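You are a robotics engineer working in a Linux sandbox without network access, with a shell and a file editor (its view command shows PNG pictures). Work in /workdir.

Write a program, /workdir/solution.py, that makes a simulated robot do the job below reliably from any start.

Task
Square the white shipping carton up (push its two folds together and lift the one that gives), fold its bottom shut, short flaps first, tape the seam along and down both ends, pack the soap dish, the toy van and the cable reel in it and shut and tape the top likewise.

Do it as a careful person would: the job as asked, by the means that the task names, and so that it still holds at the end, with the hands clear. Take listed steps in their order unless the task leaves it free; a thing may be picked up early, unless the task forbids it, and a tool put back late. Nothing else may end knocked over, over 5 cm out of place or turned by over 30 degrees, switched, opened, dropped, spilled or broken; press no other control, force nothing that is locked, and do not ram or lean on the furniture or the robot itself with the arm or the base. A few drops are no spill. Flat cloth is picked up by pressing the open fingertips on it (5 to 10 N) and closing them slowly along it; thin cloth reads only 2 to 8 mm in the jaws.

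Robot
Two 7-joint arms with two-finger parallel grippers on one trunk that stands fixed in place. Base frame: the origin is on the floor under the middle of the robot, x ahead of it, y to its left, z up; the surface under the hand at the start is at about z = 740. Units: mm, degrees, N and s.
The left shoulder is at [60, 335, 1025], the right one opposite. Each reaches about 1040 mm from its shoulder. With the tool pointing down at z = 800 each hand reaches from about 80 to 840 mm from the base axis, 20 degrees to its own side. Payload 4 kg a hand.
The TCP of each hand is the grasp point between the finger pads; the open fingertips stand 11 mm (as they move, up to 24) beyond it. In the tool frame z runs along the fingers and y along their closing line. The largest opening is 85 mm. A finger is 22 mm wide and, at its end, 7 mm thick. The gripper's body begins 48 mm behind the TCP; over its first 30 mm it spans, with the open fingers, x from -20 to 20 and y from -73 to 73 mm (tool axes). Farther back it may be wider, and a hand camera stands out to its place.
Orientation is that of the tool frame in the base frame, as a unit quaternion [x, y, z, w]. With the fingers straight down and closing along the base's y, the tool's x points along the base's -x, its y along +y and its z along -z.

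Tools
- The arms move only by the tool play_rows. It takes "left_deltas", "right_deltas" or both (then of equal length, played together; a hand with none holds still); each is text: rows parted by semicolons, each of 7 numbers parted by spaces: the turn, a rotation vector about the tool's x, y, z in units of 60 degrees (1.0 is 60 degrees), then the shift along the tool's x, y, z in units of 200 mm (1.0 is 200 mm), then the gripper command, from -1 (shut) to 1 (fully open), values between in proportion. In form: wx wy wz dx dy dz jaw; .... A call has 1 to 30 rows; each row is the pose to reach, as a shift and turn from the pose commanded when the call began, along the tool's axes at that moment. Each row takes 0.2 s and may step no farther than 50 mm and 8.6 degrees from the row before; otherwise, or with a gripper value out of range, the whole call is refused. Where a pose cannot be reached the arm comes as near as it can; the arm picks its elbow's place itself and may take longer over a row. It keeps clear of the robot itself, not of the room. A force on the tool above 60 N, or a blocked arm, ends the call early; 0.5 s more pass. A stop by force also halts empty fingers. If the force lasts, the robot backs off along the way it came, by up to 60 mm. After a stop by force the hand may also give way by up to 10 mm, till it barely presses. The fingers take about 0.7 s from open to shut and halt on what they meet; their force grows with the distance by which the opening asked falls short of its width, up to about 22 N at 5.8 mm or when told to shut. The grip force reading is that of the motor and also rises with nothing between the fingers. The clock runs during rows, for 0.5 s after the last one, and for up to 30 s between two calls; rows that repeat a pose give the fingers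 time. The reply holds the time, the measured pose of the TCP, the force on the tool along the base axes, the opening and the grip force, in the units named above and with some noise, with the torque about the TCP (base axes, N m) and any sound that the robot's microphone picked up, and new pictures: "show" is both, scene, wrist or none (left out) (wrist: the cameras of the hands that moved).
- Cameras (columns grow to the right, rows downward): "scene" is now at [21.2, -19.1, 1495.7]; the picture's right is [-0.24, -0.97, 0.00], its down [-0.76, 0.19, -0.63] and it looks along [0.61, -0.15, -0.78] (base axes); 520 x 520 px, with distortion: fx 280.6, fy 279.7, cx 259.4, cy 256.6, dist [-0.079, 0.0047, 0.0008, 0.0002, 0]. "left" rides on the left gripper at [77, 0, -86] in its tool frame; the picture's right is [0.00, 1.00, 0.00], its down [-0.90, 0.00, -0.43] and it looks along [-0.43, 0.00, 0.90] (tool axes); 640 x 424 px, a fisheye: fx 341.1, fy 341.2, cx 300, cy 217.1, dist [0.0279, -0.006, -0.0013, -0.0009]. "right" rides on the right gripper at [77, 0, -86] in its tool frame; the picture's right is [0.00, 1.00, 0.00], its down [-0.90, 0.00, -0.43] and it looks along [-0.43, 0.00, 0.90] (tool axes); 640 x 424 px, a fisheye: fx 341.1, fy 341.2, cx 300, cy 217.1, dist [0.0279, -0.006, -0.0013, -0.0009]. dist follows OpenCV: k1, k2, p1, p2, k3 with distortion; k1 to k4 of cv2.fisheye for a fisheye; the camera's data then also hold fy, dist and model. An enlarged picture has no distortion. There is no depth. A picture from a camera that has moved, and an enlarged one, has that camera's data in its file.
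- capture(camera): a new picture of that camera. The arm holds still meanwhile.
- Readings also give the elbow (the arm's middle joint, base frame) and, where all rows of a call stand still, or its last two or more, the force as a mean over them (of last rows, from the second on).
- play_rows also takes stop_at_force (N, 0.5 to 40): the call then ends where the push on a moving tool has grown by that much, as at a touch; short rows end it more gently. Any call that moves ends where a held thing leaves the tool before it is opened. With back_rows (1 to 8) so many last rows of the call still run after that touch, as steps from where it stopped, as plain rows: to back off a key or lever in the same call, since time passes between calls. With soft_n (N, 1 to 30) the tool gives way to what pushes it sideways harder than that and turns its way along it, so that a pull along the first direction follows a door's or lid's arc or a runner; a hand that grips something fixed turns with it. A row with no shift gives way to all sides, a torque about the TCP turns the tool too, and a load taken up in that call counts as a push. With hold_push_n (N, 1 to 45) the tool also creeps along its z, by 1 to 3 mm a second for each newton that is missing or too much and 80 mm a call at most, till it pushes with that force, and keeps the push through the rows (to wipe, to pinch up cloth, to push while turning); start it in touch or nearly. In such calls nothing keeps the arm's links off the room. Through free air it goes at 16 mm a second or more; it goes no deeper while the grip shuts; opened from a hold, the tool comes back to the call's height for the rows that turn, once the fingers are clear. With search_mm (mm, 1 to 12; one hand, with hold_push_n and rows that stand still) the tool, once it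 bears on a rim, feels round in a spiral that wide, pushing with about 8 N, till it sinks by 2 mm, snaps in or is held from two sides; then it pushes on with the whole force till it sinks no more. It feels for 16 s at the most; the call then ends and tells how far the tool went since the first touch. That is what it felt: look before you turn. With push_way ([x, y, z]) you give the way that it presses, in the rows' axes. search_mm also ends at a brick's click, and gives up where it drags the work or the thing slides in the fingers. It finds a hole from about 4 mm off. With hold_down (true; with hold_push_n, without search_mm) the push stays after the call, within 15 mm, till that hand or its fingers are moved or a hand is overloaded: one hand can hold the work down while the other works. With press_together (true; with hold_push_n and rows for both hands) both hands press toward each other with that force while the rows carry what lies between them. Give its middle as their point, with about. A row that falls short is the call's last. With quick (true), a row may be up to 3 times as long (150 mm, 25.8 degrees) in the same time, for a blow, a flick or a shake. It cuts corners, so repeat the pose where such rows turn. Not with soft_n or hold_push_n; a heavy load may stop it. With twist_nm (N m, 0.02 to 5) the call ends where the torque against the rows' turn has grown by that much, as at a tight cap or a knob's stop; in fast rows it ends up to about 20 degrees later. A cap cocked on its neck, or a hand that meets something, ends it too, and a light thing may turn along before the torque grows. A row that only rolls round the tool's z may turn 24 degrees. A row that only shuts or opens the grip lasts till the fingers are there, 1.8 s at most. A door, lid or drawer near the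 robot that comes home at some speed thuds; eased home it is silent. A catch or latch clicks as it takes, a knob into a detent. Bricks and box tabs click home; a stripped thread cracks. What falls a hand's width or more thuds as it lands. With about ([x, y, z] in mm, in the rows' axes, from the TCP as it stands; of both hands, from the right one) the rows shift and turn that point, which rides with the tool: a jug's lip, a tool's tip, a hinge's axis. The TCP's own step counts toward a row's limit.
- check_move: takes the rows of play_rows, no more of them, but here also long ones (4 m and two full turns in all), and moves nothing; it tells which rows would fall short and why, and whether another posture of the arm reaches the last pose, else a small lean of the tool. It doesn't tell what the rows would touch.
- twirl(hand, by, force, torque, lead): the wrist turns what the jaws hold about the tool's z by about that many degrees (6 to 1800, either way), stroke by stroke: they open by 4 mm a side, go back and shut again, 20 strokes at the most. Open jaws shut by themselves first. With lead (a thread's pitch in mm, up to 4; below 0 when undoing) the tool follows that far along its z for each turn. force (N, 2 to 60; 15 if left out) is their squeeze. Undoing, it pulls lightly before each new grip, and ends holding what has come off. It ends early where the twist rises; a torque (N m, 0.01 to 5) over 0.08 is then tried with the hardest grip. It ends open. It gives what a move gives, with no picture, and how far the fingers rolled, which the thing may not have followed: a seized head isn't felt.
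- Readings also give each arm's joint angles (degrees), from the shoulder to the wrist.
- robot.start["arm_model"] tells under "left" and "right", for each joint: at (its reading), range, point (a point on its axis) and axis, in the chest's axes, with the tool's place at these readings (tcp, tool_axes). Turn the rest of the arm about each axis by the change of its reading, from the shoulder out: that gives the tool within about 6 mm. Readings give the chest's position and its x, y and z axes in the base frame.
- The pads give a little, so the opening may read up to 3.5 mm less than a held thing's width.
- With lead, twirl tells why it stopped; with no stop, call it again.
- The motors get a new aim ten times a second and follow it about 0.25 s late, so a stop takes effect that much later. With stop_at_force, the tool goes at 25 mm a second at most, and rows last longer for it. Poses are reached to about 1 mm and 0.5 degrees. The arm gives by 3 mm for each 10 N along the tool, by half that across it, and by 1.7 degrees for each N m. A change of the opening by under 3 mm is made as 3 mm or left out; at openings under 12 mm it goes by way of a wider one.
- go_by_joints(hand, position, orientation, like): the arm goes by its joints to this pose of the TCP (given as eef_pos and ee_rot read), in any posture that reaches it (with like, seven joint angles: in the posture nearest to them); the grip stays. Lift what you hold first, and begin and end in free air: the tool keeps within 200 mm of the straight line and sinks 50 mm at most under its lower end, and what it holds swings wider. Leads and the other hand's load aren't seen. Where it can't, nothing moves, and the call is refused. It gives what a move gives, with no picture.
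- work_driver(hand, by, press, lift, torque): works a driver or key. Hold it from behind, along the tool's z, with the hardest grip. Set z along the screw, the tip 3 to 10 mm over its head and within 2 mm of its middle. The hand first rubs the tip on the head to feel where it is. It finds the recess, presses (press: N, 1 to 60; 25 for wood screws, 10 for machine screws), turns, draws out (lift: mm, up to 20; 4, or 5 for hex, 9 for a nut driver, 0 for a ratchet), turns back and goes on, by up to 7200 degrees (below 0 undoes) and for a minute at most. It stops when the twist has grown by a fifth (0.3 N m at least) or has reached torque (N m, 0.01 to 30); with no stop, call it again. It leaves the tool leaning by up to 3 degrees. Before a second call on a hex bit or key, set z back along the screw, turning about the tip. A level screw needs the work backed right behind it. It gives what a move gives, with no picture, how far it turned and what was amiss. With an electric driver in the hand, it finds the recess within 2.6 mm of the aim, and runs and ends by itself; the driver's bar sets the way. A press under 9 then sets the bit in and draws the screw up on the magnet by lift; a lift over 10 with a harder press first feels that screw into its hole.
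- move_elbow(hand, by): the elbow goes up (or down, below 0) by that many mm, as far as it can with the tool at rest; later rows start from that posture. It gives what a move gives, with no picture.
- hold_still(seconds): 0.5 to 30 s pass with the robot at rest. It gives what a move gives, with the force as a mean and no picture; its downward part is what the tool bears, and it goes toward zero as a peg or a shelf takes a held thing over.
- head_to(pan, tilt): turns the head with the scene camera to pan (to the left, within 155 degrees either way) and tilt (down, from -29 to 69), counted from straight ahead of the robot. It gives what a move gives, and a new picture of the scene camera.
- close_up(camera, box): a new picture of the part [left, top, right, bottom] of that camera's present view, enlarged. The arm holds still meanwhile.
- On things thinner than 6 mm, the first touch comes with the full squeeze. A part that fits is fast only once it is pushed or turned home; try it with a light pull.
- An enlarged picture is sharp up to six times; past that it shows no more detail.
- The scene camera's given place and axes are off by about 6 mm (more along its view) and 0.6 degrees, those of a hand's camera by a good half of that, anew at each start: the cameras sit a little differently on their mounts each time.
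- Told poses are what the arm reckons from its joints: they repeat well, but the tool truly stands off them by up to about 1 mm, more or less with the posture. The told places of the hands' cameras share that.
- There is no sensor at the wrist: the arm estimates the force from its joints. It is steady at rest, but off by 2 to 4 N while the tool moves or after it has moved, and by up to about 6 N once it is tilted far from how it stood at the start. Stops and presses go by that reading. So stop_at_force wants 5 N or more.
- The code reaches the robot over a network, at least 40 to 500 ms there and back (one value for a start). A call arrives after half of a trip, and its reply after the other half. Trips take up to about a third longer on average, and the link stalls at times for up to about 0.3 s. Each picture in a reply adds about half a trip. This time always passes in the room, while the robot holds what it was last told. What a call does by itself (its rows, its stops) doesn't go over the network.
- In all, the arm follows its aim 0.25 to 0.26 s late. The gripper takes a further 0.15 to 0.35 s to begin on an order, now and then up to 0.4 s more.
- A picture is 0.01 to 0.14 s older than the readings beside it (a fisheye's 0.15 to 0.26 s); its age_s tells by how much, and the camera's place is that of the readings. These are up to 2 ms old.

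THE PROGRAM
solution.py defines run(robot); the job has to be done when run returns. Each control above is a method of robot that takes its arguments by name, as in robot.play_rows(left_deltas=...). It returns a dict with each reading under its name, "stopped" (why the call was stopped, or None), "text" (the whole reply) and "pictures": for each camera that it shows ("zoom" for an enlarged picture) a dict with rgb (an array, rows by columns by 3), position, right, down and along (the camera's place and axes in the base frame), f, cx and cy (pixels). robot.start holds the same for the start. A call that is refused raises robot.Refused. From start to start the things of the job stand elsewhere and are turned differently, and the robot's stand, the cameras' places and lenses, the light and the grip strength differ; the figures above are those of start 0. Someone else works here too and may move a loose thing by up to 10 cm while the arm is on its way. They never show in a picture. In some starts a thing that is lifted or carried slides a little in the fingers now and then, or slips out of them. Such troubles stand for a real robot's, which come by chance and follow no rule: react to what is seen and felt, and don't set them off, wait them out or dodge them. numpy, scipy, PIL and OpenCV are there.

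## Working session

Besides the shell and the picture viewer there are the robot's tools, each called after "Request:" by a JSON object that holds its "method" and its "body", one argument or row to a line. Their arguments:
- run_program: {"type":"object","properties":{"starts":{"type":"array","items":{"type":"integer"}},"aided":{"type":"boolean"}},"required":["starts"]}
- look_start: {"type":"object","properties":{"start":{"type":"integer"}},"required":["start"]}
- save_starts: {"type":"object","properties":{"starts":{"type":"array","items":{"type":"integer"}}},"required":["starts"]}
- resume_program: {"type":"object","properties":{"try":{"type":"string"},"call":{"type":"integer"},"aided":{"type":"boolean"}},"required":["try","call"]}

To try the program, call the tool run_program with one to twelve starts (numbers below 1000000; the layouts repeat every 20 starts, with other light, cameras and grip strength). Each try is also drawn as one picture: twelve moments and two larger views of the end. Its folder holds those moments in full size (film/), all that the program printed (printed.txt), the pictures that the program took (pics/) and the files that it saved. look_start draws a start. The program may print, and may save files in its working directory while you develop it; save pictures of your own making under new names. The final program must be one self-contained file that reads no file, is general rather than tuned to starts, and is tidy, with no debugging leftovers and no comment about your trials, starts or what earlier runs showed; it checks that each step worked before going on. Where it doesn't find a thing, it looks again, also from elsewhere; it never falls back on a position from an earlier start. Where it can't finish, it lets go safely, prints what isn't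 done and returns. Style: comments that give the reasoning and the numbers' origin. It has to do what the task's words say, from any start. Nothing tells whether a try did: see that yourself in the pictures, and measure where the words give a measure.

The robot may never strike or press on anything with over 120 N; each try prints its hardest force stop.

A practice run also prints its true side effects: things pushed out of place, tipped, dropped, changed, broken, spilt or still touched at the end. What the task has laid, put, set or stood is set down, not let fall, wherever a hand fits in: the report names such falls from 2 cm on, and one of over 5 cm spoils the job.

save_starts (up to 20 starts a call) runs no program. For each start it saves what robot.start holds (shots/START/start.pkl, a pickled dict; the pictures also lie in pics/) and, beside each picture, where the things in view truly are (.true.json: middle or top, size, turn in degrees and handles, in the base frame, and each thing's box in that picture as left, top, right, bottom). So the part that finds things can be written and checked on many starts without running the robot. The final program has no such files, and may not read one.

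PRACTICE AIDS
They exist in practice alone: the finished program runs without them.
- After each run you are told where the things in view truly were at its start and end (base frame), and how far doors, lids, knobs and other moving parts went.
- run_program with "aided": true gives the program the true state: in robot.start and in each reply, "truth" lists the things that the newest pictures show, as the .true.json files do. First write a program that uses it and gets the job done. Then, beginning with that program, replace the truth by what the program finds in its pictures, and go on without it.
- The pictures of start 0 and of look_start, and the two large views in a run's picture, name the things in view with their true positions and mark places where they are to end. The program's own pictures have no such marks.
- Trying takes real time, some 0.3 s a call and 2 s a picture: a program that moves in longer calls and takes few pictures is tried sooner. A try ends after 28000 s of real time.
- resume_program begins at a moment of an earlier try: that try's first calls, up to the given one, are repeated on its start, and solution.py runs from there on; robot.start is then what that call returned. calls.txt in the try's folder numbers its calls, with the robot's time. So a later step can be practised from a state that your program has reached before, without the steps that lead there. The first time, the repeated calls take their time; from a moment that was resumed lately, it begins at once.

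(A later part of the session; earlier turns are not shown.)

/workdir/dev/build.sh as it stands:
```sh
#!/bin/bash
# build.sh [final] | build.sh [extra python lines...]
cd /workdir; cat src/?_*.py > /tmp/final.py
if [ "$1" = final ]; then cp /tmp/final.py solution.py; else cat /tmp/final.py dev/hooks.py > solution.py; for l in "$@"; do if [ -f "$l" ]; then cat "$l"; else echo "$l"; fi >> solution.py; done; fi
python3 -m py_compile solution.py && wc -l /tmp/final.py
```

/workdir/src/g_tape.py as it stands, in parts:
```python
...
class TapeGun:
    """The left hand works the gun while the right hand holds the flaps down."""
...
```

Request:
{"method": "run_program", "body": {
  "starts": [117,118,119,120,121,122,123,124,125,126,127,128],
  "aided": false
}}

```text
start 117: the program ran to its end; ended at 875 s after 446 calls; force stops 0; side effects: none; picture: runs/061_start117/film.png
truly, at the start (base frame, mm): white shipping carton middle [360.0, 245.0, 742.0], turned -90.0 degrees; soap dish middle [473.0, -66.0, 760.0], turned 6.0 degrees; white shipping carton inside top [315.0, 245.0, 813.0], turned -90.0 degrees; toy van middle [482.0, -151.0, 767.0], turned 6.0 degrees; cable reel middle [490.0, -226.0, 764.0], turned 6.0 degrees; blue tape gun middle [451.0, 530.0, 769.0], turned -8.0 degrees; picking board middle [482.0, -151.0, 744.0], turned 6.0 degrees; white shipping carton left top flap middle [442.0, 275.0, 748.0], turned to 0.0 degrees (shut 90.0, open 0.0); white shipping carton front top flap middle [446.0, 245.0, 742.0], turned to 0.0 degrees (shut 90.0, open 0.0); white shipping carton right wall middle [360.0, 75.0, 744.0], turned to 2.0 degrees (shut 90.0, open 0.0); white shipping carton back top flap middle [446.0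, 105.0, 751.0], turned to 0.0 degrees (shut 90.0, open 0.0); white shipping carton left wall middle [360.0, 275.0, 748.0], turned to 2.0 degrees (shut 90.0, open 0.0); white shipping carton back wall middle [360.0, 105.0, 751.0], turned to 178.0 degrees (shut 90.0, open 0.0); carton leaflet middle [708.0, 77.0, 873.0], turned -92.0 degrees; white shipping carton right bottom flap middle [277.0, 75.0, 744.0], turned to -0.0 degrees (shut 90.0, open 0.0); white shipping carton back bottom flap middle [273.0, 105.0, 751.0], turned to 0.0 degrees (shut 90.0, open 0.0)
truly, at the end (base frame, mm): white shipping carton middle [465.0, 61.0, 792.0], turned -133.0 degrees; white shipping carton left top flap middle [457.0, 158.0, 839.0], turned to 90.4 degrees (shut 90.0, open 0.0); white shipping carton back top flap middle [386.0, 134.0, 843.0], turned to 90.3 degrees (shut 90.0, open 0.0); blue tape gun middle [451.0, 531.0, 769.0], turned -7.0 degrees; white shipping carton left wall middle [481.0, 184.0, 792.0], turned to 89.9 degrees (shut 90.0, open 0.0); white shipping carton back wall middle [360.0, 158.0, 792.0], turned to 90.1 degrees (shut 90.0, open 0.0); white shipping carton front top flap middle [439.0, 85.0, 843.0], turned to 90.4 degrees (shut 90.0, open 0.0)
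truly, parts that move: white shipping carton left top flap turns from 90 (shut) to 0 (open) degrees: 0 at the start, -0.1 to 149.3 on the way, 90.4 at the end; white shipping carton front top flap turns from 90 (shut) to 0 (open) degrees: 0 at the start, -75.8 to 90.4 on the way, 90.4 at the end; white shipping carton right wall turns from 90 (shut) to 0 (open) degrees: 2 at the start, 2 to 135 on the way, 89.9 at the end; white shipping carton back top flap turns from 90 (shut) to 0 (open) degrees: 0 at the start, -72.1 to 90.3 on the way, 90.3 at the end; white shipping carton left wall turns from 90 (shut) to 0 (open) degrees: 2 at the start, 2 to 135 on the way, 89.9 at the end; white shipping carton back wall turns from 90 (shut) to 0 (open) degrees: 178 at the start, 45 to 178 on the way, 90.1 at the end; white shipping carton right bottom flap turns from 90 (shut) to 0 (open) degrees: -0 at the start, -0 to 145.2 on the way, 89.8 at the end; white shipping carton back bottom flap turns from 90 (shut) to 0 (open) degrees: 0 at the start, 0 to 90.4 on the way, 90.1 at the end
Trouble: the long flaps did not both lie flat
The carton is packed, and shut and taped at both ends.

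start 118: the program ran to its end; ended at 1096 s after 515 calls; force stops 0; side effects: none; picture: runs/061_start118/film.png
truly, at the start (base frame, mm): soap dish middle [522.0, -303.0, 760.0], turned 94.0 degrees; white shipping carton inside top [375.0, 133.0, 813.0], turned -102.0 degrees; toy van middle [607.0, -297.0, 767.0], turned 94.0 degrees; cable reel middle [681.0, -292.0, 764.0], turned 94.0 degrees; white shipping carton left top flap middle [505.0, 136.0, 748.0], turned to 0.0 degrees (shut 90.0, open 0.0); white shipping carton left wall middle [425.0, 153.0, 748.0], turned to 2.0 degrees (shut 90.0, open 0.0); white shipping carton front top flap middle [503.0, 106.0, 742.0], turned to 0.0 degrees (shut 90.0, open 0.0); blue tape gun middle [476.0, 334.0, 769.0], turned -4.0 degrees; picking board middle [607.0, -297.0, 744.0], turned 94.0 degrees; white shipping carton left bottom flap middle [344.0, 170.0, 748.0], turned to 0.0 degrees (shut 90.0, open 0.0); carton leaflet middle [738.0, 22.0, 873.0], turned -87.0 degrees; white shipping carton front bottom flap middle [334.0, 142.0, 742.0], turned to 0.0 degrees (shut 90.0, open 0.0); white shipping carton right top flap middle [464.0, -60.0, 744.0], turned to -0.0 degrees (shut 90.0, open 0.0); white shipping carton back top flap middle [474.0, -31.0, 751.0], turned to 0.0 degrees (shut 90.0, open 0.0); white shipping carton back wall middle [389.0, -13.0, 751.0], turned to 178.0 degrees (shut 90.0, open 0.0); white shipping carton right wall middle [383.0, -43.0, 744.0], turned to 2.0 degrees (shut 90.0, open 0.0)
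truly, at the end (base frame, mm): white shipping carton middle [464.0, 12.0, 792.0], turned -138.0 degrees; blue tape gun middle [484.0, 336.0, 769.0], turned -3.0 degrees; white shipping carton left top flap middle [464.0, 107.0, 839.0], turned to 90.2 degrees (shut 90.0, open 0.0); white shipping carton back top flap middle [387.0, 89.0, 843.0], turned to 90.3 degrees (shut 90.0, open 0.0)
truly, parts that move: white shipping carton left top flap turns from 90 (shut) to 0 (open) degrees: 0 at the start, -0.1 to 149.3 on the way, 90.2 at the end; white shipping carton left wall turns from 90 (shut) to 0 (open) degrees: 2 at the start, 2 to 135 on the way, 87.3 at the end; white shipping carton front top flap turns from 90 (shut) to 0 (open) degrees: 0 at the start, -75.7 to 90.4 on the way, 90.3 at the end; white shipping carton left bottom flap turns from 90 (shut) to 0 (open) degrees: 0 at the start, 0 to 151.4 on the way, 89.7 at the end; white shipping carton front bottom flap turns from 90 (shut) to 0 (open) degrees: 0 at the start, 0 to 90.4 on the way, 90.2 at the end; white shipping carton right top flap turns from 90 (shut) to 0 (open) degrees: -0 at the start, -0.5 to 148.6 on the way, 90.2 at the end; white shipping carton back top flap turns from 90 (shut) to 0 (open) degrees: 0 at the start, -73.8 to 90.3 on the way, 90.3 at the end; white shipping carton back wall turns from 90 (shut) to 0 (open) degrees: 178 at the start, 45 to 178 on the way, 92.7 at the end
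Trouble: the tape tore on the way
The carton is packed, and shut and taped at both ends.

start 119: the program ran to its end; ended at 882 s after 435 calls; force stops 0; side effects: none; picture: runs/061_start119/film.png
truly, at the start (base frame, mm): soap dish middle [510.0, -323.0, 760.0], turned -102.0 degrees; white shipping carton inside top [325.0, 112.0, 813.0], turned -86.0 degrees; toy van middle [427.0, -306.0, 767.0], turned -102.0 degrees; cable reel middle [353.0, -290.0, 764.0], turned -102.0 degrees; picking board middle [427.0, -306.0, 744.0], turned -102.0 degrees; white shipping carton left top flap middle [449.0, 151.0, 748.0], turned to 0.0 degrees (shut 90.0, open 0.0); white shipping carton front top flap middle [455.0, 122.0, 742.0], turned to 0.0 degrees (shut 90.0, open 0.0); white shipping carton left wall middle [367.0, 145.0, 748.0], turned to 2.0 degrees (shut 90.0, open 0.0); white shipping carton back top flap middle [466.0, -18.0, 751.0], turned to 0.0 degrees (shut 90.0, open 0.0); blue tape gun middle [428.0, 390.0, 769.0], turned 14.0 degrees; carton leaflet middle [752.0, -8.0, 873.0], turned -70.0 degrees; white shipping carton right top flap middle [464.0, -48.0, 744.0], turned to -0.0 degrees (shut 90.0, open 0.0); white shipping carton left bottom flap middle [285.0, 139.0, 748.0], turned to 0.0 degrees (shut 90.0, open 0.0); white shipping carton back wall middle [379.0, -24.0, 751.0], turned to 178.0 degrees (shut 90.0, open 0.0); white shipping carton front bottom flap middle [283.0, 109.0, 742.0], turned to 0.0 degrees (shut 90.0, open 0.0); white shipping carton right wall middle [382.0, -54.0, 744.0], turned to 2.0 degrees (shut 90.0, open 0.0)
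truly, at the end (base frame, mm): white shipping carton middle [441.0, 11.0, 792.0], turned -138.0 degrees; blue tape gun middle [427.0, 392.0, 769.0], turned 14.0 degrees; picking board middle [427.0, -306.0, 744.0], turned -102.0 degrees; white shipping carton left top flap middle [441.0, 106.0, 839.0], turned to 90.0 degrees (shut 90.0, open 0.0); white shipping carton back top flap middle [365.0, 88.0, 843.0], turned to 90.3 degrees (shut 90.0, open 0.0); white shipping carton left wall middle [466.0, 131.0, 792.0], turned to 87.8 degrees (shut 90.0, open 0.0)
truly, parts that move: white shipping carton left top flap turns from 90 (shut) to 0 (open) degrees: 0 at the start, -0.6 to 147.9 on the way, 90 at the end; white shipping carton front top flap turns from 90 (shut) to 0 (open) degrees: 0 at the start, -75.9 to 90.3 on the way, 90.3 at the end; white shipping carton left wall turns from 90 (shut) to 0 (open) degrees: 2 at the start, 2 to 135 on the way, 87.8 at the end; white shipping carton back top flap turns from 90 (shut) to 0 (open) degrees: 0 at the start, -74 to 90.3 on the way, 90.3 at the end; white shipping carton right top flap turns from 90 (shut) to 0 (open) degrees: -0 at the start, -0.9 to 146.1 on the way, 90 at the end; white shipping carton left bottom flap turns from 90 (shut) to 0 (open) degrees: 0 at the start, 0 to 149.1 on the way, 89.7 at the end; white shipping carton back wall turns from 90 (shut) to 0 (open) degrees: 178 at the start, 45 to 178 on the way, 92.2 at the end; white shipping carton front bottom flap turns from 90 (shut) to 0 (open) degrees: 0 at the start, 0 to 90.3 on the way, 90.2 at the end
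The carton is packed, and shut and taped at both ends.

start 120: the program ran to its end; ended at 2268 s after 1074 calls; force stops 0; side effects: none; picture: runs/061_start120/film.png
truly, at the start (base frame, mm): soap dish middle [538.0, -370.0, 760.0], turned -170.0 degrees; white shipping carton inside top [429.0, 131.0, 813.0], turned -89.0 degrees; toy van middle [523.0, -286.0, 767.0], turned -170.0 degrees; cable reel middle [509.0, -212.0, 764.0], turned -170.0 degrees; white shipping carton left wall middle [473.0, 162.0, 748.0], turned to 2.0 degrees (shut 90.0, open 0.0); white shipping carton left bottom flap middle [391.0, 160.0, 748.0], turned to 0.0 degrees (shut 90.0, open 0.0); white shipping carton front bottom flap middle [387.0, 130.0, 742.0], turned to 0.0 degrees (shut 90.0, open 0.0); white shipping carton left top flap middle [555.0, 164.0, 748.0], turned to 0.0 degrees (shut 90.0, open 0.0); picking board middle [523.0, -286.0, 744.0], turned -170.0 degrees; white shipping carton front top flap middle [560.0, 134.0, 742.0], turned to 0.0 degrees (shut 90.0, open 0.0); white shipping carton back wall middle [476.0, -8.0, 751.0], turned to 178.0 degrees (shut 90.0, open 0.0); white shipping carton back bottom flap middle [390.0, -10.0, 751.0], turned to 0.0 degrees (shut 90.0, open 0.0); white shipping carton back top flap middle [563.0, -6.0, 751.0], turned to 0.0 degrees (shut 90.0, open 0.0); blue tape gun middle [516.0, 356.0, 769.0], turned 11.0 degrees
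truly, at the end (base frame, mm): white shipping carton middle [478.0, 19.0, 792.0], turned -139.0 degrees; blue tape gun middle [541.0, 366.0, 769.0], turned 12.0 degrees; white shipping carton back top flap middle [402.0, 96.0, 843.0], turned to 90.3 degrees (shut 90.0, open 0.0); white shipping carton left top flap middle [479.0, 113.0, 839.0], turned to 90.1 degrees (shut 90.0, open 0.0); picking board middle [523.0, -286.0, 744.0], turned -170.0 degrees; white shipping carton back wall middle [378.0, 123.0, 792.0], turned to 92.8 degrees (shut 90.0, open 0.0)
truly, parts that move: white shipping carton left wall turns from 90 (shut) to 0 (open) degrees: 2 at the start, 2 to 135 on the way, 87.2 at the end; white shipping carton left bottom flap turns from 90 (shut) to 0 (open) degrees: 0 at the start, 0 to 149.3 on the way, 89.7 at the end; white shipping carton front bottom flap turns from 90 (shut) to 0 (open) degrees: 0 at the start, 0 to 90.4 on the way, 90.2 at the end; white shipping carton left top flap turns from 90 (shut) to 0 (open) degrees: 0 at the start, -1 to 147.8 on the way, 90.1 at the end; white shipping carton front top flap turns from 90 (shut) to 0 (open) degrees: 0 at the start, -75.3 to 90.4 on the way, 90.3 at the end; white shipping carton back wall turns from 90 (shut) to 0 (open) degrees: 178 at the start, 45 to 178 on the way, 92.8 at the end; white shipping carton back bottom flap turns from 90 (shut) to 0 (open) degrees: 0 at the start, 0 to 90.4 on the way, 90.2 at the end; white shipping carton back top flap turns from 90 (shut) to 0 (open) degrees: 0 at the start, -73.9 to 90.3 on the way, 90.3 at the end
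Trouble: the tape tore on the way
Trouble: the tape tore on the way
Trouble: the tape tore on the way
Trouble: the tape tore on the way
Trouble: the tape tore on the way
Trouble: the tape tore on the way
Trouble: the tape tore on the way
The carton is packed, and shut and taped at both ends.

start 121: the program ran to its end; ended at 988 s after 440 calls; force stops 0; side effects: none; picture: runs/061_start121/film.png
truly, at the start (base frame, mm): soap dish middle [546.0, -284.0, 760.0], turned -121.0 degrees; white shipping carton inside top [341.0, 153.0, 813.0], turned -91.0 degrees; toy van middle [473.0, -240.0, 767.0], turned -121.0 degrees; cable reel middle [409.0, -201.0, 764.0], turned -121.0 degrees; picking board middle [473.0, -240.0, 744.0], turned -121.0 degrees; white shipping carton left top flap middle [469.0, 181.0, 748.0], turned to 0.0 degrees (shut 90.0, open 0.0); white shipping carton front top flap middle [472.0, 150.0, 742.0], turned to 0.0 degrees (shut 90.0, open 0.0); white shipping carton left wall middle [386.0, 182.0, 748.0], turned to 2.0 degrees (shut 90.0, open 0.0); white shipping carton right top flap middle [464.0, -20.0, 744.0], turned to -0.0 degrees (shut 90.0, open 0.0); white shipping carton back top flap middle [469.0, 10.0, 751.0], turned to 0.0 degrees (shut 90.0, open 0.0); blue tape gun middle [447.0, 438.0, 769.0], turned -6.0 degrees; white shipping carton right wall middle [382.0, -18.0, 744.0], turned to 2.0 degrees (shut 90.0, open 0.0); white shipping carton left bottom flap middle [304.0, 184.0, 748.0], turned to 0.0 degrees (shut 90.0, open 0.0); carton leaflet middle [765.0, 146.0, 873.0], turned -83.0 degrees; white shipping carton back wall middle [382.0, 12.0, 751.0], turned to 178.0 degrees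 (shut 90.0, open 0.0); white shipping carton front bottom flap middle [299.0, 154.0, 742.0], turned to 0.0 degrees (shut 90.0, open 0.0)
truly, at the end (base frame, mm): white shipping carton middle [462.0, 12.0, 792.0], turned -138.0 degrees; blue tape gun middle [442.0, 426.0, 769.0], turned -8.0 degrees; white shipping carton left top flap middle [462.0, 107.0, 839.0], turned to 90.2 degrees (shut 90.0, open 0.0); white shipping carton back top flap middle [386.0, 89.0, 843.0], turned to 90.3 degrees (shut 90.0, open 0.0); picking board middle [473.0, -240.0, 744.0], turned -121.0 degrees
truly, parts that move: white shipping carton left top flap turns from 90 (shut) to 0 (open) degrees: 0 at the start, 0 to 149.4 on the way, 90.2 at the end; white shipping carton front top flap turns from 90 (shut) to 0 (open) degrees: 0 at the start, -76.1 to 90.4 on the way, 90.3 at the end; white shipping carton left wall turns from 90 (shut) to 0 (open) degrees: 2 at the start, 2 to 135 on the way, 87.5 at the end; white shipping carton right top flap turns from 90 (shut) to 0 (open) degrees: -0 at the start, -0.8 to 146.7 on the way, 90.2 at the end; white shipping carton back top flap turns from 90 (shut) to 0 (open) degrees: 0 at the start, -74 to 90.3 on the way, 90.3 at the end; white shipping carton right wall turns from 90 (shut) to 0 (open) degrees: 2 at the start, 2 to 135 on the way, 87.5 at the end; white shipping carton left bottom flap turns from 90 (shut) to 0 (open) degrees: 0 at the start, 0 to 147.5 on the way, 89.7 at the end; white shipping carton back wall turns from 90 (shut) to 0 (open) degrees: 178 at the start, 45 to 178 on the way, 92.5 at the end
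The carton is packed, and shut and taped at both ends.

start 122: the program ran to its end; ended at 893 s after 440 calls; force stops 0; side effects: none; picture: runs/061_start122/film.png
truly, at the start (base frame, mm): white shipping carton middle [351.0, 183.0, 742.0], turned -80.0 degrees; soap dish middle [599.0, -202.0, 760.0], turned -105.0 degrees; white shipping carton inside top [307.0, 175.0, 813.0], turned -80.0 degrees; toy van middle [517.0, -181.0, 767.0], turned -105.0 degrees; cable reel middle [445.0, -162.0, 764.0], turned -105.0 degrees; picking board middle [517.0, -181.0, 744.0], turned -105.0 degrees; white shipping carton left top flap middle [427.0, 227.0, 748.0], turned to 0.0 degrees (shut 90.0, open 0.0); white shipping carton front top flap middle [436.0, 198.0, 742.0], turned to 0.0 degrees (shut 90.0, open 0.0); carton leaflet middle [696.0, 157.0, 873.0], turned -90.0 degrees; white shipping carton left wall middle [346.0, 212.0, 748.0], turned to 2.0 degrees (shut 90.0, open 0.0); white shipping carton right top flap middle [462.0, 30.0, 744.0], turned to -0.0 degrees (shut 90.0, open 0.0); blue tape gun middle [414.0, 535.0, 769.0], turned 7.0 degrees; white shipping carton right wall middle [380.0, 15.0, 744.0], turned to 2.0 degrees (shut 90.0, open 0.0); white shipping carton back top flap middle [460.0, 60.0, 751.0], turned to 0.0 degrees (shut 90.0, open 0.0); white shipping carton back wall middle [375.0, 45.0, 751.0], turned to 178.0 degrees (shut 90.0, open 0.0); white shipping carton left bottom flap middle [265.0, 198.0, 748.0], turned to 0.0 degrees (shut 90.0, open 0.0)
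truly, at the end (base frame, mm): white shipping carton middle [448.0, 13.0, 792.0], turned -138.0 degrees; blue tape gun middle [412.0, 536.0, 769.0], turned 8.0 degrees; white shipping carton left top flap middle [448.0, 108.0, 839.0], turned to 90.0 degrees (shut 90.0, open 0.0); white shipping carton back top flap middle [371.0, 89.0, 843.0], turned to 90.3 degrees (shut 90.0, open 0.0); white shipping carton left wall middle [473.0, 133.0, 792.0], turned to 87.3 degrees (shut 90.0, open 0.0)
truly, parts that move: white shipping carton left top flap turns from 90 (shut) to 0 (open) degrees: 0 at the start, -0.2 to 143.8 on the way, 90 at the end; white shipping carton front top flap turns from 90 (shut) to 0 (open) degrees: 0 at the start, -75.2 to 90.4 on the way, 90.3 at the end; white shipping carton left wall turns from 90 (shut) to 0 (open) degrees: 2 at the start, 2 to 135 on the way, 87.3 at the end; white shipping carton right top flap turns from 90 (shut) to 0 (open) degrees: -0 at the start, -0.3 to 150.7 on the way, 91.2 at the end; white shipping carton right wall turns from 90 (shut) to 0 (open) degrees: 2 at the start, 2 to 135 on the way, 87.3 at the end; white shipping carton back top flap turns from 90 (shut) to 0 (open) degrees: 0 at the start, -74.6 to 90.4 on the way, 90.3 at the end; white shipping carton back wall turns from 90 (shut) to 0 (open) degrees: 178 at the start, 45 to 178 on the way, 92.7 at the end; white shipping carton left bottom flap turns from 90 (shut) to 0 (open) degrees: 0 at the start, 0 to 146.5 on the way, 89.7 at the end
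Trouble: the long flaps did not both lie flat
The carton is packed, and shut and taped at both ends.

start 123: the program ran to its end; ended at 910 s after 425 calls; force stops 0; side effects: none; picture: runs/061_start123/film.png
truly, at the start (base frame, mm): soap dish middle [691.0, -145.0, 760.0], turned -97.0 degrees; white shipping carton inside top [376.0, 271.0, 813.0], turned -89.0 degrees; toy van middle [607.0, -135.0, 767.0], turned -97.0 degrees; cable reel middle [533.0, -126.0, 764.0], turned -97.0 degrees; picking board middle [607.0, -135.0, 744.0], turned -97.0 degrees; blue tape gun middle [471.0, 474.0, 769.0], turned 6.0 degrees; white shipping carton left top flap middle [502.0, 303.0, 748.0], turned to 0.0 degrees (shut 90.0, open 0.0); white shipping carton left wall middle [420.0, 302.0, 748.0], turned to 2.0 degrees (shut 90.0, open 0.0); white shipping carton front top flap middle [507.0, 273.0, 742.0], turned to 0.0 degrees (shut 90.0, open 0.0); white shipping carton left bottom flap middle [338.0, 300.0, 748.0], turned to 0.0 degrees (shut 90.0, open 0.0); white shipping carton front bottom flap middle [334.0, 270.0, 742.0], turned to 0.0 degrees (shut 90.0, open 0.0); white shipping carton right top flap middle [506.0, 103.0, 744.0], turned to -0.0 degrees (shut 90.0, open 0.0); white shipping carton right wall middle [424.0, 101.0, 744.0], turned to 2.0 degrees (shut 90.0, open 0.0); white shipping carton back top flap middle [510.0, 133.0, 751.0], turned to 0.0 degrees (shut 90.0, open 0.0); white shipping carton back wall middle [423.0, 132.0, 751.0], turned to 178.0 degrees (shut 90.0, open 0.0); white shipping carton right bottom flap middle [341.0, 100.0, 744.0], turned to -0.0 degrees (shut 90.0, open 0.0)
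truly, at the end (base frame, mm): white shipping carton middle [462.0, 32.0, 792.0], turned -136.0 degrees; blue tape gun middle [473.0, 462.0, 769.0], turned 3.0 degrees; white shipping carton left top flap middle [459.0, 128.0, 839.0], turned to 90.0 degrees (shut 90.0, open 0.0); white shipping carton back top flap middle [385.0, 107.0, 843.0], turned to 90.3 degrees (shut 90.0, open 0.0); white shipping carton left wall middle [484.0, 153.0, 792.0], turned to 88.4 degrees (shut 90.0, open 0.0); white shipping carton back wall middle [360.0, 133.0, 792.0], turned to 91.6 degrees (shut 90.0, open 0.0)
truly, parts that move: white shipping carton left top flap turns from 90 (shut) to 0 (open) degrees: 0 at the start, 0 to 144.5 on the way, 90 at the end; white shipping carton left wall turns from 90 (shut) to 0 (open) degrees: 2 at the start, 2 to 135 on the way, 88.4 at the end; white shipping carton front top flap turns from 90 (shut) to 0 (open) degrees: 0 at the start, -75.5 to 90.4 on the way, 90.3 at the end; white shipping carton left bottom flap turns from 90 (shut) to 0 (open) degrees: 0 at the start, 0 to 141.7 on the way, 89.7 at the end; white shipping carton front bottom flap turns from 90 (shut) to 0 (open) degrees: 0 at the start, 0 to 90.4 on the way, 90.2 at the end; white shipping carton right top flap turns from 90 (shut) to 0 (open) degrees: -0 at the start, -0.2 to 147.5 on the way, 90.1 at the end; white shipping carton right wall turns from 90 (shut) to 0 (open) degrees: 2 at the start, 2 to 135 on the way, 88.4 at the end; white shipping carton back top flap turns from 90 (shut) to 0 (open) degrees: 0 at the start, -72.9 to 90.3 on the way, 90.3 at the end
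The carton is packed, and shut and taped at both ends.

start 124: the program ran to its end; ended at 866 s after 417 calls; force stops 0; side effects: none; picture: runs/061_start124/film.png
truly, at the start (base frame, mm): soap dish middle [461.0, -168.0, 760.0], turned 7.0 degrees; white shipping carton inside top [296.0, 180.0, 813.0], turned -90.0 degrees; toy van middle [471.0, -252.0, 767.0], turned 7.0 degrees; cable reel middle [479.0, -326.0, 764.0], turned 7.0 degrees; white shipping carton left top flap middle [423.0, 211.0, 748.0], turned to 0.0 degrees (shut 90.0, open 0.0); picking board middle [471.0, -252.0, 744.0], turned 7.0 degrees; white shipping carton front top flap middle [427.0, 181.0, 742.0], turned to 0.0 degrees (shut 90.0, open 0.0); carton leaflet middle [692.0, 93.0, 873.0], turned -92.0 degrees; white shipping carton left wall middle [341.0, 211.0, 748.0], turned to 2.0 degrees (shut 90.0, open 0.0); white shipping carton right top flap middle [424.0, 11.0, 744.0], turned to -0.0 degrees (shut 90.0, open 0.0); blue tape gun middle [433.0, 424.0, 769.0], turned -14.0 degrees; white shipping carton back top flap middle [428.0, 41.0, 751.0], turned to 0.0 degrees (shut 90.0, open 0.0); white shipping carton right wall middle [342.0, 10.0, 744.0], turned to 2.0 degrees (shut 90.0, open 0.0); white shipping carton back wall middle [342.0, 41.0, 751.0], turned to 178.0 degrees (shut 90.0, open 0.0); white shipping carton left bottom flap middle [258.0, 210.0, 748.0], turned to 0.0 degrees (shut 90.0, open 0.0); white shipping carton front bottom flap middle [255.0, 180.0, 742.0], turned to 0.0 degrees (shut 90.0, open 0.0)
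truly, at the end (base frame, mm): white shipping carton middle [442.0, 12.0, 792.0], turned -138.0 degrees; blue tape gun middle [436.0, 422.0, 769.0], turned -14.0 degrees; white shipping carton left top flap middle [441.0, 106.0, 839.0], turned to 90.0 degrees (shut 90.0, open 0.0); white shipping carton back top flap middle [364.0, 87.0, 843.0], turned to 90.3 degrees (shut 90.0, open 0.0); picking board middle [471.0, -252.0, 744.0], turned 7.0 degrees; white shipping carton left wall middle [467.0, 131.0, 792.0], turned to 87.2 degrees (shut 90.0, open 0.0)
truly, parts that move: white shipping carton left top flap turns from 90 (shut) to 0 (open) degrees: 0 at the start, -1 to 148.7 on the way, 90 at the end; white shipping carton front top flap turns from 90 (shut) to 0 (open) degrees: 0 at the start, -76.3 to 90.3 on the way, 90.3 at the end; white shipping carton left wall turns from 90 (shut) to 0 (open) degrees: 2 at the start, 2 to 135 on the way, 87.2 at the end; white shipping carton right top flap turns from 90 (shut) to 0 (open) degrees: -0 at the start, -0.9 to 148.8 on the way, 90.1 at the end; white shipping carton back top flap turns from 90 (shut) to 0 (open) degrees: 0 at the start, -73.4 to 90.3 on the way, 90.3 at the end; white shipping carton right wall turns from 90 (shut) to 0 (open) degrees: 2 at the start, 2 to 135 on the way, 87.2 at the end; white shipping carton back wall turns from 90 (shut) to 0 (open) degrees: 178 at the start, 45 to 178 on the way, 92.8 at the end; white shipping carton left bottom flap turns from 90 (shut) to 0 (open) degrees: 0 at the start, 0 to 150.5 on the way, 89.7 at the end
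The carton is packed, and shut and taped at both ends.

start 125: the program ran to its end; ended at 883 s after 403 calls; force stops 0; side effects: none; picture: runs/061_start125/film.png
truly, at the start (base frame, mm): soap dish middle [567.0, -134.0, 760.0], turned -61.0 degrees; white shipping carton inside top [409.0, 204.0, 813.0], turned -98.0 degrees; toy van middle [492.0, -175.0, 767.0], turned -61.0 degrees; cable reel middle [426.0, -211.0, 764.0], turned -61.0 degrees; picking board middle [492.0, -175.0, 744.0], turned -61.0 degrees; white shipping carton right top flap middle [512.0, 18.0, 744.0], turned to -0.0 degrees (shut 90.0, open 0.0); white shipping carton back top flap middle [520.0, 47.0, 751.0], turned to 0.0 degrees (shut 90.0, open 0.0); white shipping carton left wall middle [457.0, 227.0, 748.0], turned to 2.0 degrees (shut 90.0, open 0.0); white shipping carton right wall middle [430.0, 29.0, 744.0], turned to 2.0 degrees (shut 90.0, open 0.0); white shipping carton left top flap middle [539.0, 216.0, 748.0], turned to 0.0 degrees (shut 90.0, open 0.0); white shipping carton left bottom flap middle [376.0, 239.0, 748.0], turned to 0.0 degrees (shut 90.0, open 0.0); white shipping carton back wall middle [434.0, 59.0, 751.0], turned to 178.0 degrees (shut 90.0, open 0.0); white shipping carton front top flap middle [539.0, 186.0, 742.0], turned to 0.0 degrees (shut 90.0, open 0.0); white shipping carton front bottom flap middle [368.0, 209.0, 742.0], turned to 0.0 degrees (shut 90.0, open 0.0); blue tape gun middle [508.0, 445.0, 769.0], turned -21.0 degrees; white shipping carton right bottom flap middle [348.0, 40.0, 744.0], turned to -0.0 degrees (shut 90.0, open 0.0)
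truly, at the end (base frame, mm): white shipping carton middle [473.0, 22.0, 792.0], turned -137.0 degrees; blue tape gun middle [511.0, 444.0, 769.0], turned -21.0 degrees; white shipping carton left top flap middle [471.0, 116.0, 839.0], turned to 90.0 degrees (shut 90.0, open 0.0); white shipping carton back top flap middle [394.0, 96.0, 843.0], turned to 90.3 degrees (shut 90.0, open 0.0); white shipping carton back wall middle [370.0, 122.0, 792.0], turned to 92.8 degrees (shut 90.0, open 0.0); white shipping carton left wall middle [495.0, 142.0, 792.0], turned to 87.2 degrees (shut 90.0, open 0.0)
truly, parts that move: white shipping carton right top flap turns from 90 (shut) to 0 (open) degrees: -0 at the start, -0.6 to 146.9 on the way, 90.1 at the end; white shipping carton back top flap turns from 90 (shut) to 0 (open) degrees: 0 at the start, -73.5 to 90.3 on the way, 90.3 at the end; white shipping carton left wall turns from 90 (shut) to 0 (open) degrees: 2 at the start, 2 to 135 on the way, 87.2 at the end; white shipping carton right wall turns from 90 (shut) to 0 (open) degrees: 2 at the start, 2 to 135 on the way, 87.2 at the end; white shipping carton left top flap turns from 90 (shut) to 0 (open) degrees: 0 at the start, 0 to 146.6 on the way, 90 at the end; white shipping carton left bottom flap turns from 90 (shut) to 0 (open) degrees: 0 at the start, 0 to 151.1 on the way, 89.7 at the end; white shipping carton back wall turns from 90 (shut) to 0 (open) degrees: 178 at the start, 45 to 178 on the way, 92.8 at the end; white shipping carton front top flap turns from 90 (shut) to 0 (open) degrees: 0 at the start, -76.3 to 90.4 on the way, 90.3 at the end
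The carton is packed, and shut and taped at both ends.

start 126: the program ran to its end; ended at 889 s after 424 calls; force stops 0; side effects: none; picture: runs/061_start126/film.png
truly, at the start (base frame, mm): soap dish middle [435.0, -443.0, 760.0], turned 177.0 degrees; white shipping carton inside top [295.0, 20.0, 813.0], turned -93.0 degrees; toy van middle [440.0, -359.0, 767.0], turned 177.0 degrees; cable reel middle [445.0, -284.0, 764.0], turned 177.0 degrees; white shipping carton left top flap middle [423.0, 43.0, 748.0], turned to 0.0 degrees (shut 90.0, open 0.0); white shipping carton front top flap middle [425.0, 13.0, 742.0], turned to 0.0 degrees (shut 90.0, open 0.0); white shipping carton left wall middle [341.0, 48.0, 748.0], turned to 2.0 degrees (shut 90.0, open 0.0); white shipping carton back top flap middle [418.0, -127.0, 751.0], turned to 0.0 degrees (shut 90.0, open 0.0); carton leaflet middle [703.0, 4.0, 873.0], turned -92.0 degrees; white shipping carton back wall middle [332.0, -122.0, 751.0], turned to 178.0 degrees (shut 90.0, open 0.0); white shipping carton left bottom flap middle [259.0, 52.0, 748.0], turned to 0.0 degrees (shut 90.0, open 0.0); white shipping carton front bottom flap middle [253.0, 22.0, 742.0], turned to 0.0 degrees (shut 90.0, open 0.0); white shipping carton right wall middle [330.0, -152.0, 744.0], turned to 2.0 degrees (shut 90.0, open 0.0); picking board middle [440.0, -359.0, 744.0], turned 177.0 degrees; white shipping carton back bottom flap middle [246.0, -117.0, 751.0], turned to 0.0 degrees (shut 90.0, open 0.0); white shipping carton right bottom flap middle [248.0, -148.0, 744.0], turned to -0.0 degrees (shut 90.0, open 0.0)
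truly, at the end (base frame, mm): white shipping carton middle [456.0, 14.0, 792.0], turned -139.0 degrees; blue tape gun middle [458.0, 356.0, 769.0], turned -6.0 degrees; picking board middle [441.0, -360.0, 744.0], turned 177.0 degrees; white shipping carton left top flap middle [457.0, 108.0, 839.0], turned to 90.1 degrees (shut 90.0, open 0.0); white shipping carton back top flap middle [380.0, 90.0, 843.0], turned to 90.3 degrees (shut 90.0, open 0.0)
truly, parts that move: white shipping carton left top flap turns from 90 (shut) to 0 (open) degrees: 0 at the start, 0 to 146 on the way, 90.1 at the end; white shipping carton front top flap turns from 90 (shut) to 0 (open) degrees: 0 at the start, -75.4 to 90.4 on the way, 90.3 at the end; white shipping carton left wall turns from 90 (shut) to 0 (open) degrees: 2 at the start, 2 to 135 on the way, 87.3 at the end; white shipping carton back top flap turns from 90 (shut) to 0 (open) degrees: 0 at the start, -74.9 to 90.4 on the way, 90.3 at the end; white shipping carton back wall turns from 90 (shut) to 0 (open) degrees: 178 at the start, 45 to 178 on the way, 92.7 at the end; white shipping carton left bottom flap turns from 90 (shut) to 0 (open) degrees: 0 at the start, 0 to 149.6 on the way, 89.7 at the end; white shipping carton front bottom flap turns from 90 (shut) to 0 (open) degrees: 0 at the start, 0 to 90.4 on the way, 90.2 at the end; white shipping carton right wall turns from 90 (shut) to 0 (open) degrees: 2 at the start, 2 to 135 on the way, 87.3 at the end
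The carton is packed, and shut and taped at both ends.

start 127: the program ran to its end; ended at 1277 s after 599 calls; force stops 0; side effects: none; picture: runs/061_start127/film.png
truly, at the start (base frame, mm): soap dish middle [660.0, -284.0, 760.0], turned -122.0 degrees; white shipping carton inside top [370.0, 229.0, 813.0], turned -97.0 degrees; toy van middle [588.0, -240.0, 767.0], turned -122.0 degrees; cable reel middle [524.0, -200.0, 764.0], turned -122.0 degrees; white shipping carton left top flap middle [500.0, 243.0, 748.0], turned to 0.0 degrees (shut 90.0, open 0.0); white shipping carton front top flap middle [500.0, 212.0, 742.0], turned to 0.0 degrees (shut 90.0, open 0.0); white shipping carton left wall middle [418.0, 253.0, 748.0], turned to 2.0 degrees (shut 90.0, open 0.0); white shipping carton left bottom flap middle [337.0, 263.0, 748.0], turned to 0.0 degrees (shut 90.0, open 0.0); white shipping carton back top flap middle [483.0, 74.0, 751.0], turned to 0.0 degrees (shut 90.0, open 0.0); carton leaflet middle [729.0, 163.0, 873.0], turned -89.0 degrees; white shipping carton front bottom flap middle [329.0, 234.0, 742.0], turned to 0.0 degrees (shut 90.0, open 0.0); picking board middle [588.0, -240.0, 744.0], turned -122.0 degrees; white shipping carton back wall middle [397.0, 84.0, 751.0], turned to 178.0 degrees (shut 90.0, open 0.0); white shipping carton right top flap middle [475.0, 44.0, 744.0], turned to -0.0 degrees (shut 90.0, open 0.0); white shipping carton right wall middle [394.0, 54.0, 744.0], turned to 2.0 degrees (shut 90.0, open 0.0); white shipping carton back bottom flap middle [312.0, 95.0, 751.0], turned to 0.0 degrees (shut 90.0, open 0.0)
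truly, at the end (base frame, mm): white shipping carton middle [464.0, 13.0, 792.0], turned -138.0 degrees; blue tape gun middle [510.0, 490.0, 769.0], turned 6.0 degrees; white shipping carton left top flap middle [463.0, 107.0, 839.0], turned to 90.0 degrees (shut 90.0, open 0.0); white shipping carton back top flap middle [386.0, 89.0, 843.0], turned to 90.3 degrees (shut 90.0, open 0.0)
truly, parts that move: white shipping carton left top flap turns from 90 (shut) to 0 (open) degrees: 0 at the start, -1.3 to 148.1 on the way, 90 at the end; white shipping carton front top flap turns from 90 (shut) to 0 (open) degrees: 0 at the start, -76.1 to 90.4 on the way, 90.3 at the end; white shipping carton left wall turns from 90 (shut) to 0 (open) degrees: 2 at the start, 2 to 135 on the way, 87.2 at the end; white shipping carton left bottom flap turns from 90 (shut) to 0 (open) degrees: 0 at the start, 0 to 149.9 on the way, 89.7 at the end; white shipping carton back top flap turns from 90 (shut) to 0 (open) degrees: 0 at the start, -74.7 to 90.3 on the way, 90.3 at the end; white shipping carton front bottom flap turns from 90 (shut) to 0 (open) degrees: 0 at the start, 0 to 90.3 on the way, 90.2 at the end; white shipping carton back wall turns from 90 (shut) to 0 (open) degrees: 178 at the start, 45 to 178 on the way, 92.8 at the end; white shipping carton right top flap turns from 90 (shut) to 0 (open) degrees: -0 at the start, -0.5 to 145.7 on the way, 90.1 at the end
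Trouble: the tape gun has slid in the jaws
Trouble: the tape tore on the way
Trouble: the tape gun has slid in the jaws
The carton is packed, and shut and taped at both ends.

start 128: the program ran to its end; ended at 1270 s after 573 calls; force stops 0; side effects: none; picture: runs/061_start128/film.png
truly, at the start (base frame, mm): soap dish middle [432.0, -409.0, 760.0], turned -170.0 degrees; white shipping carton inside top [395.0, 110.0, 813.0], turned -90.0 degrees; toy van middle [416.0, -326.0, 767.0], turned -170.0 degrees; cable reel middle [403.0, -252.0, 764.0], turned -170.0 degrees; white shipping carton left wall middle [440.0, 140.0, 748.0], turned to 2.0 degrees (shut 90.0, open 0.0); white shipping carton left bottom flap middle [358.0, 140.0, 748.0], turned to 0.0 degrees (shut 90.0, open 0.0); white shipping carton left top flap middle [522.0, 140.0, 748.0], turned to 0.0 degrees (shut 90.0, open 0.0); white shipping carton front bottom flap middle [354.0, 110.0, 742.0], turned to 0.0 degrees (shut 90.0, open 0.0); white shipping carton front top flap middle [526.0, 110.0, 742.0], turned to 0.0 degrees (shut 90.0, open 0.0); blue tape gun middle [489.0, 361.0, 769.0], turned 0.0 degrees; white shipping carton back wall middle [440.0, -30.0, 751.0], turned to 178.0 degrees (shut 90.0, open 0.0); white shipping carton back bottom flap middle [354.0, -30.0, 751.0], turned to 0.0 degrees (shut 90.0, open 0.0); picking board middle [416.0, -326.0, 744.0], turned -170.0 degrees; white shipping carton back top flap middle [526.0, -30.0, 751.0], turned to 0.0 degrees (shut 90.0, open 0.0); carton leaflet middle [750.0, 50.0, 873.0], turned -90.0 degrees
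truly, at the end (base frame, mm): white shipping carton middle [461.0, 8.0, 792.0], turned -139.0 degrees; blue tape gun middle [508.0, 367.0, 769.0], turned 2.0 degrees; picking board middle [416.0, -326.0, 744.0], turned -170.0 degrees; white shipping carton left top flap middle [462.0, 102.0, 839.0], turned to 90.3 degrees (shut 90.0, open 0.0); white shipping carton back top flap middle [385.0, 84.0, 843.0], turned to 90.3 degrees (shut 90.0, open 0.0)
truly, parts that move: white shipping carton left wall turns from 90 (shut) to 0 (open) degrees: 2 at the start, 2 to 135 on the way, 87.3 at the end; white shipping carton left bottom flap turns from 90 (shut) to 0 (open) degrees: 0 at the start, 0 to 150.8 on the way, 89.7 at the end; white shipping carton left top flap turns from 90 (shut) to 0 (open) degrees: 0 at the start, 0 to 149.4 on the way, 90.3 at the end; white shipping carton front bottom flap turns from 90 (shut) to 0 (open) degrees: 0 at the start, 0 to 90.4 on the way, 90.1 at the end; white shipping carton front top flap turns from 90 (shut) to 0 (open) degrees: 0 at the start, -74.7 to 90.4 on the way, 90.3 at the end; white shipping carton back wall turns from 90 (shut) to 0 (open) degrees: 178 at the start, 45 to 178 on the way, 92.7 at the end; white shipping carton back bottom flap turns from 90 (shut) to 0 (open) degrees: 0 at the start, 0 to 90.4 on the way, 90 at the end; white shipping carton back top flap turns from 90 (shut) to 0 (open) degrees: 0 at the start, -72.4 to 90.3 on the way, 90.3 at the end
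Trouble: the long flaps did not both lie flat
Trouble: stopped in row 6 (left hand): the held thing left the tool; the commanded pose is now the measured one
Trouble: the tape tore on the way
The carton is packed, and shut and taped at both ends.
```

```bash
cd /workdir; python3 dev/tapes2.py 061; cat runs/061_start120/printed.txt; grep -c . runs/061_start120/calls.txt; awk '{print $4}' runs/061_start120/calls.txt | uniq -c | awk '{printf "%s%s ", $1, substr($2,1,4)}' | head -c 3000
```

```text
061_start117 [(True, '236'), (False, '491')]
061_start118 [(True, '204'), (False, '563')]
061_start119 [(True, '218'), (False, '480')]
061_start120 [(True, '219'), (False, '1134')]
061_start121 [(True, '223'), (False, '483')]
061_start122 [(True, '236'), (False, '486')]
061_start123 [(True, '209'), (False, '470')]
061_start124 [(True, '206'), (False, '461')]
061_start125 [(True, '196'), (False, '448')]
061_start126 [(True, '219'), (False, '468')]
061_start127 [(True, '204'), (False, '649')]
061_start128 [(True, '383'), (False, '622')]
Trouble: the tape tore on the way
Trouble: the tape tore on the way
Trouble: the tape tore on the way
Trouble: the tape tore on the way
Trouble: the tape tore on the way
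Trouble: the tape tore on the way
Trouble: the tape tore on the way
The carton is packed, and shut and taped at both ends.
1074
2play 4go_b 1head 1hold 1capt 1hold 1capt 1play 1head 1hold 1capt 1hold 1capt 1play 1hold 2capt 9play 1hold 3play 3go_b 1head 1hold 1capt 1play 1hold 2capt 4play 1hold 2capt 4play 1hold 2capt 1play 1hold 2capt 1play 1hold 2play 1hold 2capt 4play 1hold 2capt 4play 1hold 3play 3go_b 1play 1hold 1capt 3play 1hold 4play 1head 1hold 1capt 2play 1hold 1capt 60play 1hold 1play 15go_b 1play 1hold 2capt 1play 1hold 2capt 4play 1hold 2capt 4play 1hold 2capt 1play 1hold 2capt 4play 1hold 2capt 1play 1hold 2capt 1play 1hold 4play 1hold 1capt 4play 1hold 2play 1hold 2capt 3play 1hold 2play 1hold 2capt 2play 1hold 1capt 4play 1hold 2play 1hold 2capt 5play 1hold 2play 1hold 2capt 2play 1hold 1capt 4play 1hold 2play 1hold 2capt 3play 1hold 2play 1hold 2capt 1play 1hold 2capt 1play 1hold 2play 1hold 2capt 4play 1hold 2capt 4play 1hold 3play 4go_b 1play 3go_b 1play 1hold 1capt 3play 1hold 4play 1head 1hold 1capt 2play 1hold 1capt 45play 1hold 5play 1hold 1play 16go_b 2play 1hold 2capt 2play 1hold 1capt 3play 1hold 4play 1head 1hold 1capt 2play 1hold 1capt 44play 1hold 5play 1hold 1play 16go_b 2play 1hold 2capt 2play 1hold 1capt 3play 1hold 4play 1head 1hold 1capt 2play 1hold 1capt 45play 1hold 5play 1hold 1play 16go_b 2play 1hold 2capt 2play 1hold 1capt 3play 1hold 4play 1head 1hold 1capt 2play 1hold 1capt 47play 1hold 5play 1hold 1play 16go_b 2play 1hold 2capt 2play 1hold 1capt 3play 1hold 4play 1head 1hold 1capt 2play 1hold 1capt 46play 1hold 5play 1hold 1play 16go_b 2play 1hold 2capt 2play 1hold 1capt 3play 1hold 4play 1head 1hold 1capt 2play 1hold 1capt 45play 1hold 5play 1hold 1play 16go_b 2play 1hold 2capt 2play 1hold 1capt 3play 1hold 4play 1head 1hold 1capt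 2play 1hold 1capt 46play 1hold 5play 1hold 1play 17go_b 2play 1hold 2capt 2play 1hold 1capt 3play 1hold 4play 1head 1hold 1capt 2play 1hold 1capt 49play 1hold 1play 17go_b 1play 1hold 2capt 1play 
```

View /tmp/m.png

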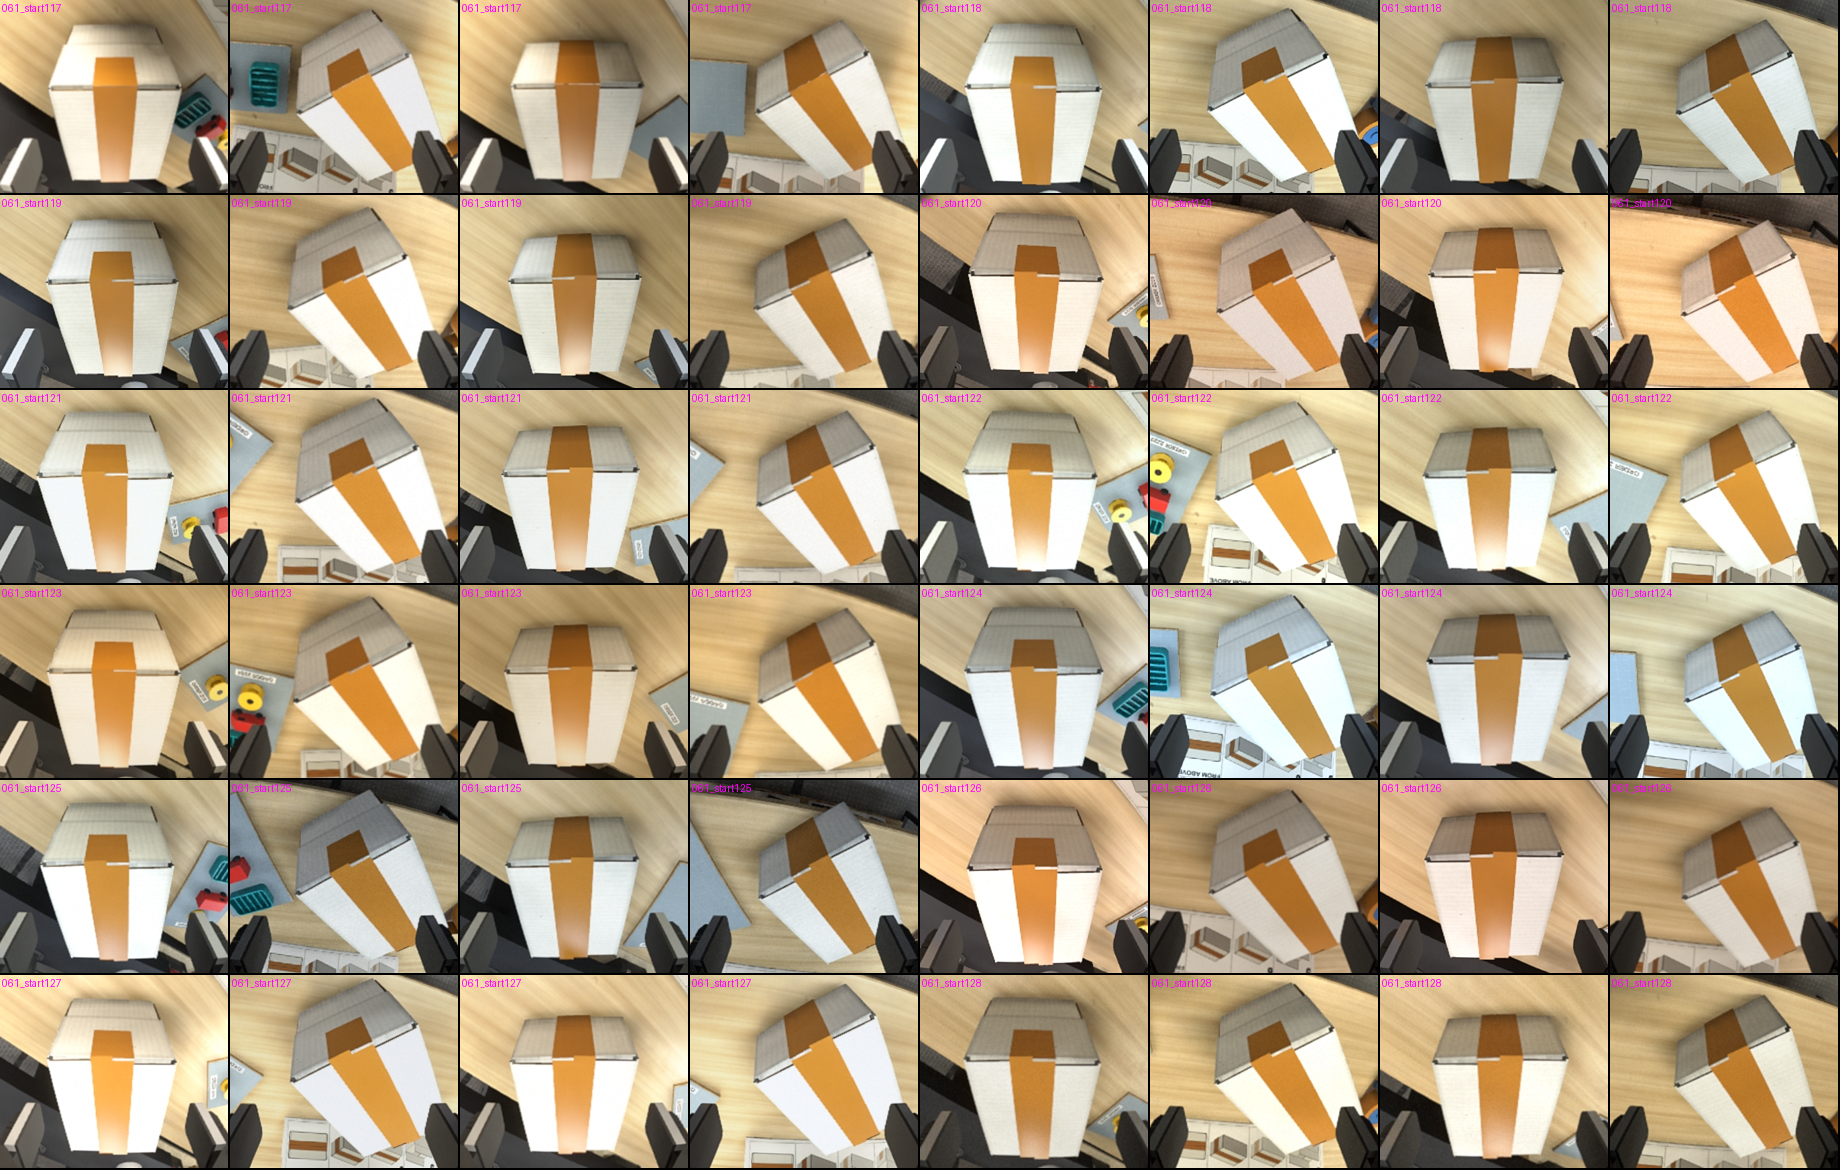

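```bash
cd /workdir && cat > /tmp/lim.py <<'EOF'
_lay = TapeGun.lay_strip; NS = [0]
def lay_strip(self):
    NS[0] += 1
    if NS[0] > 4: raise RuntimeError('enough strips')
    return _lay(self)
TapeGun.lay_strip = lay_strip
EOF
dev/build.sh /tmp/lim.py
```

```text
1714 /tmp/final.py
```

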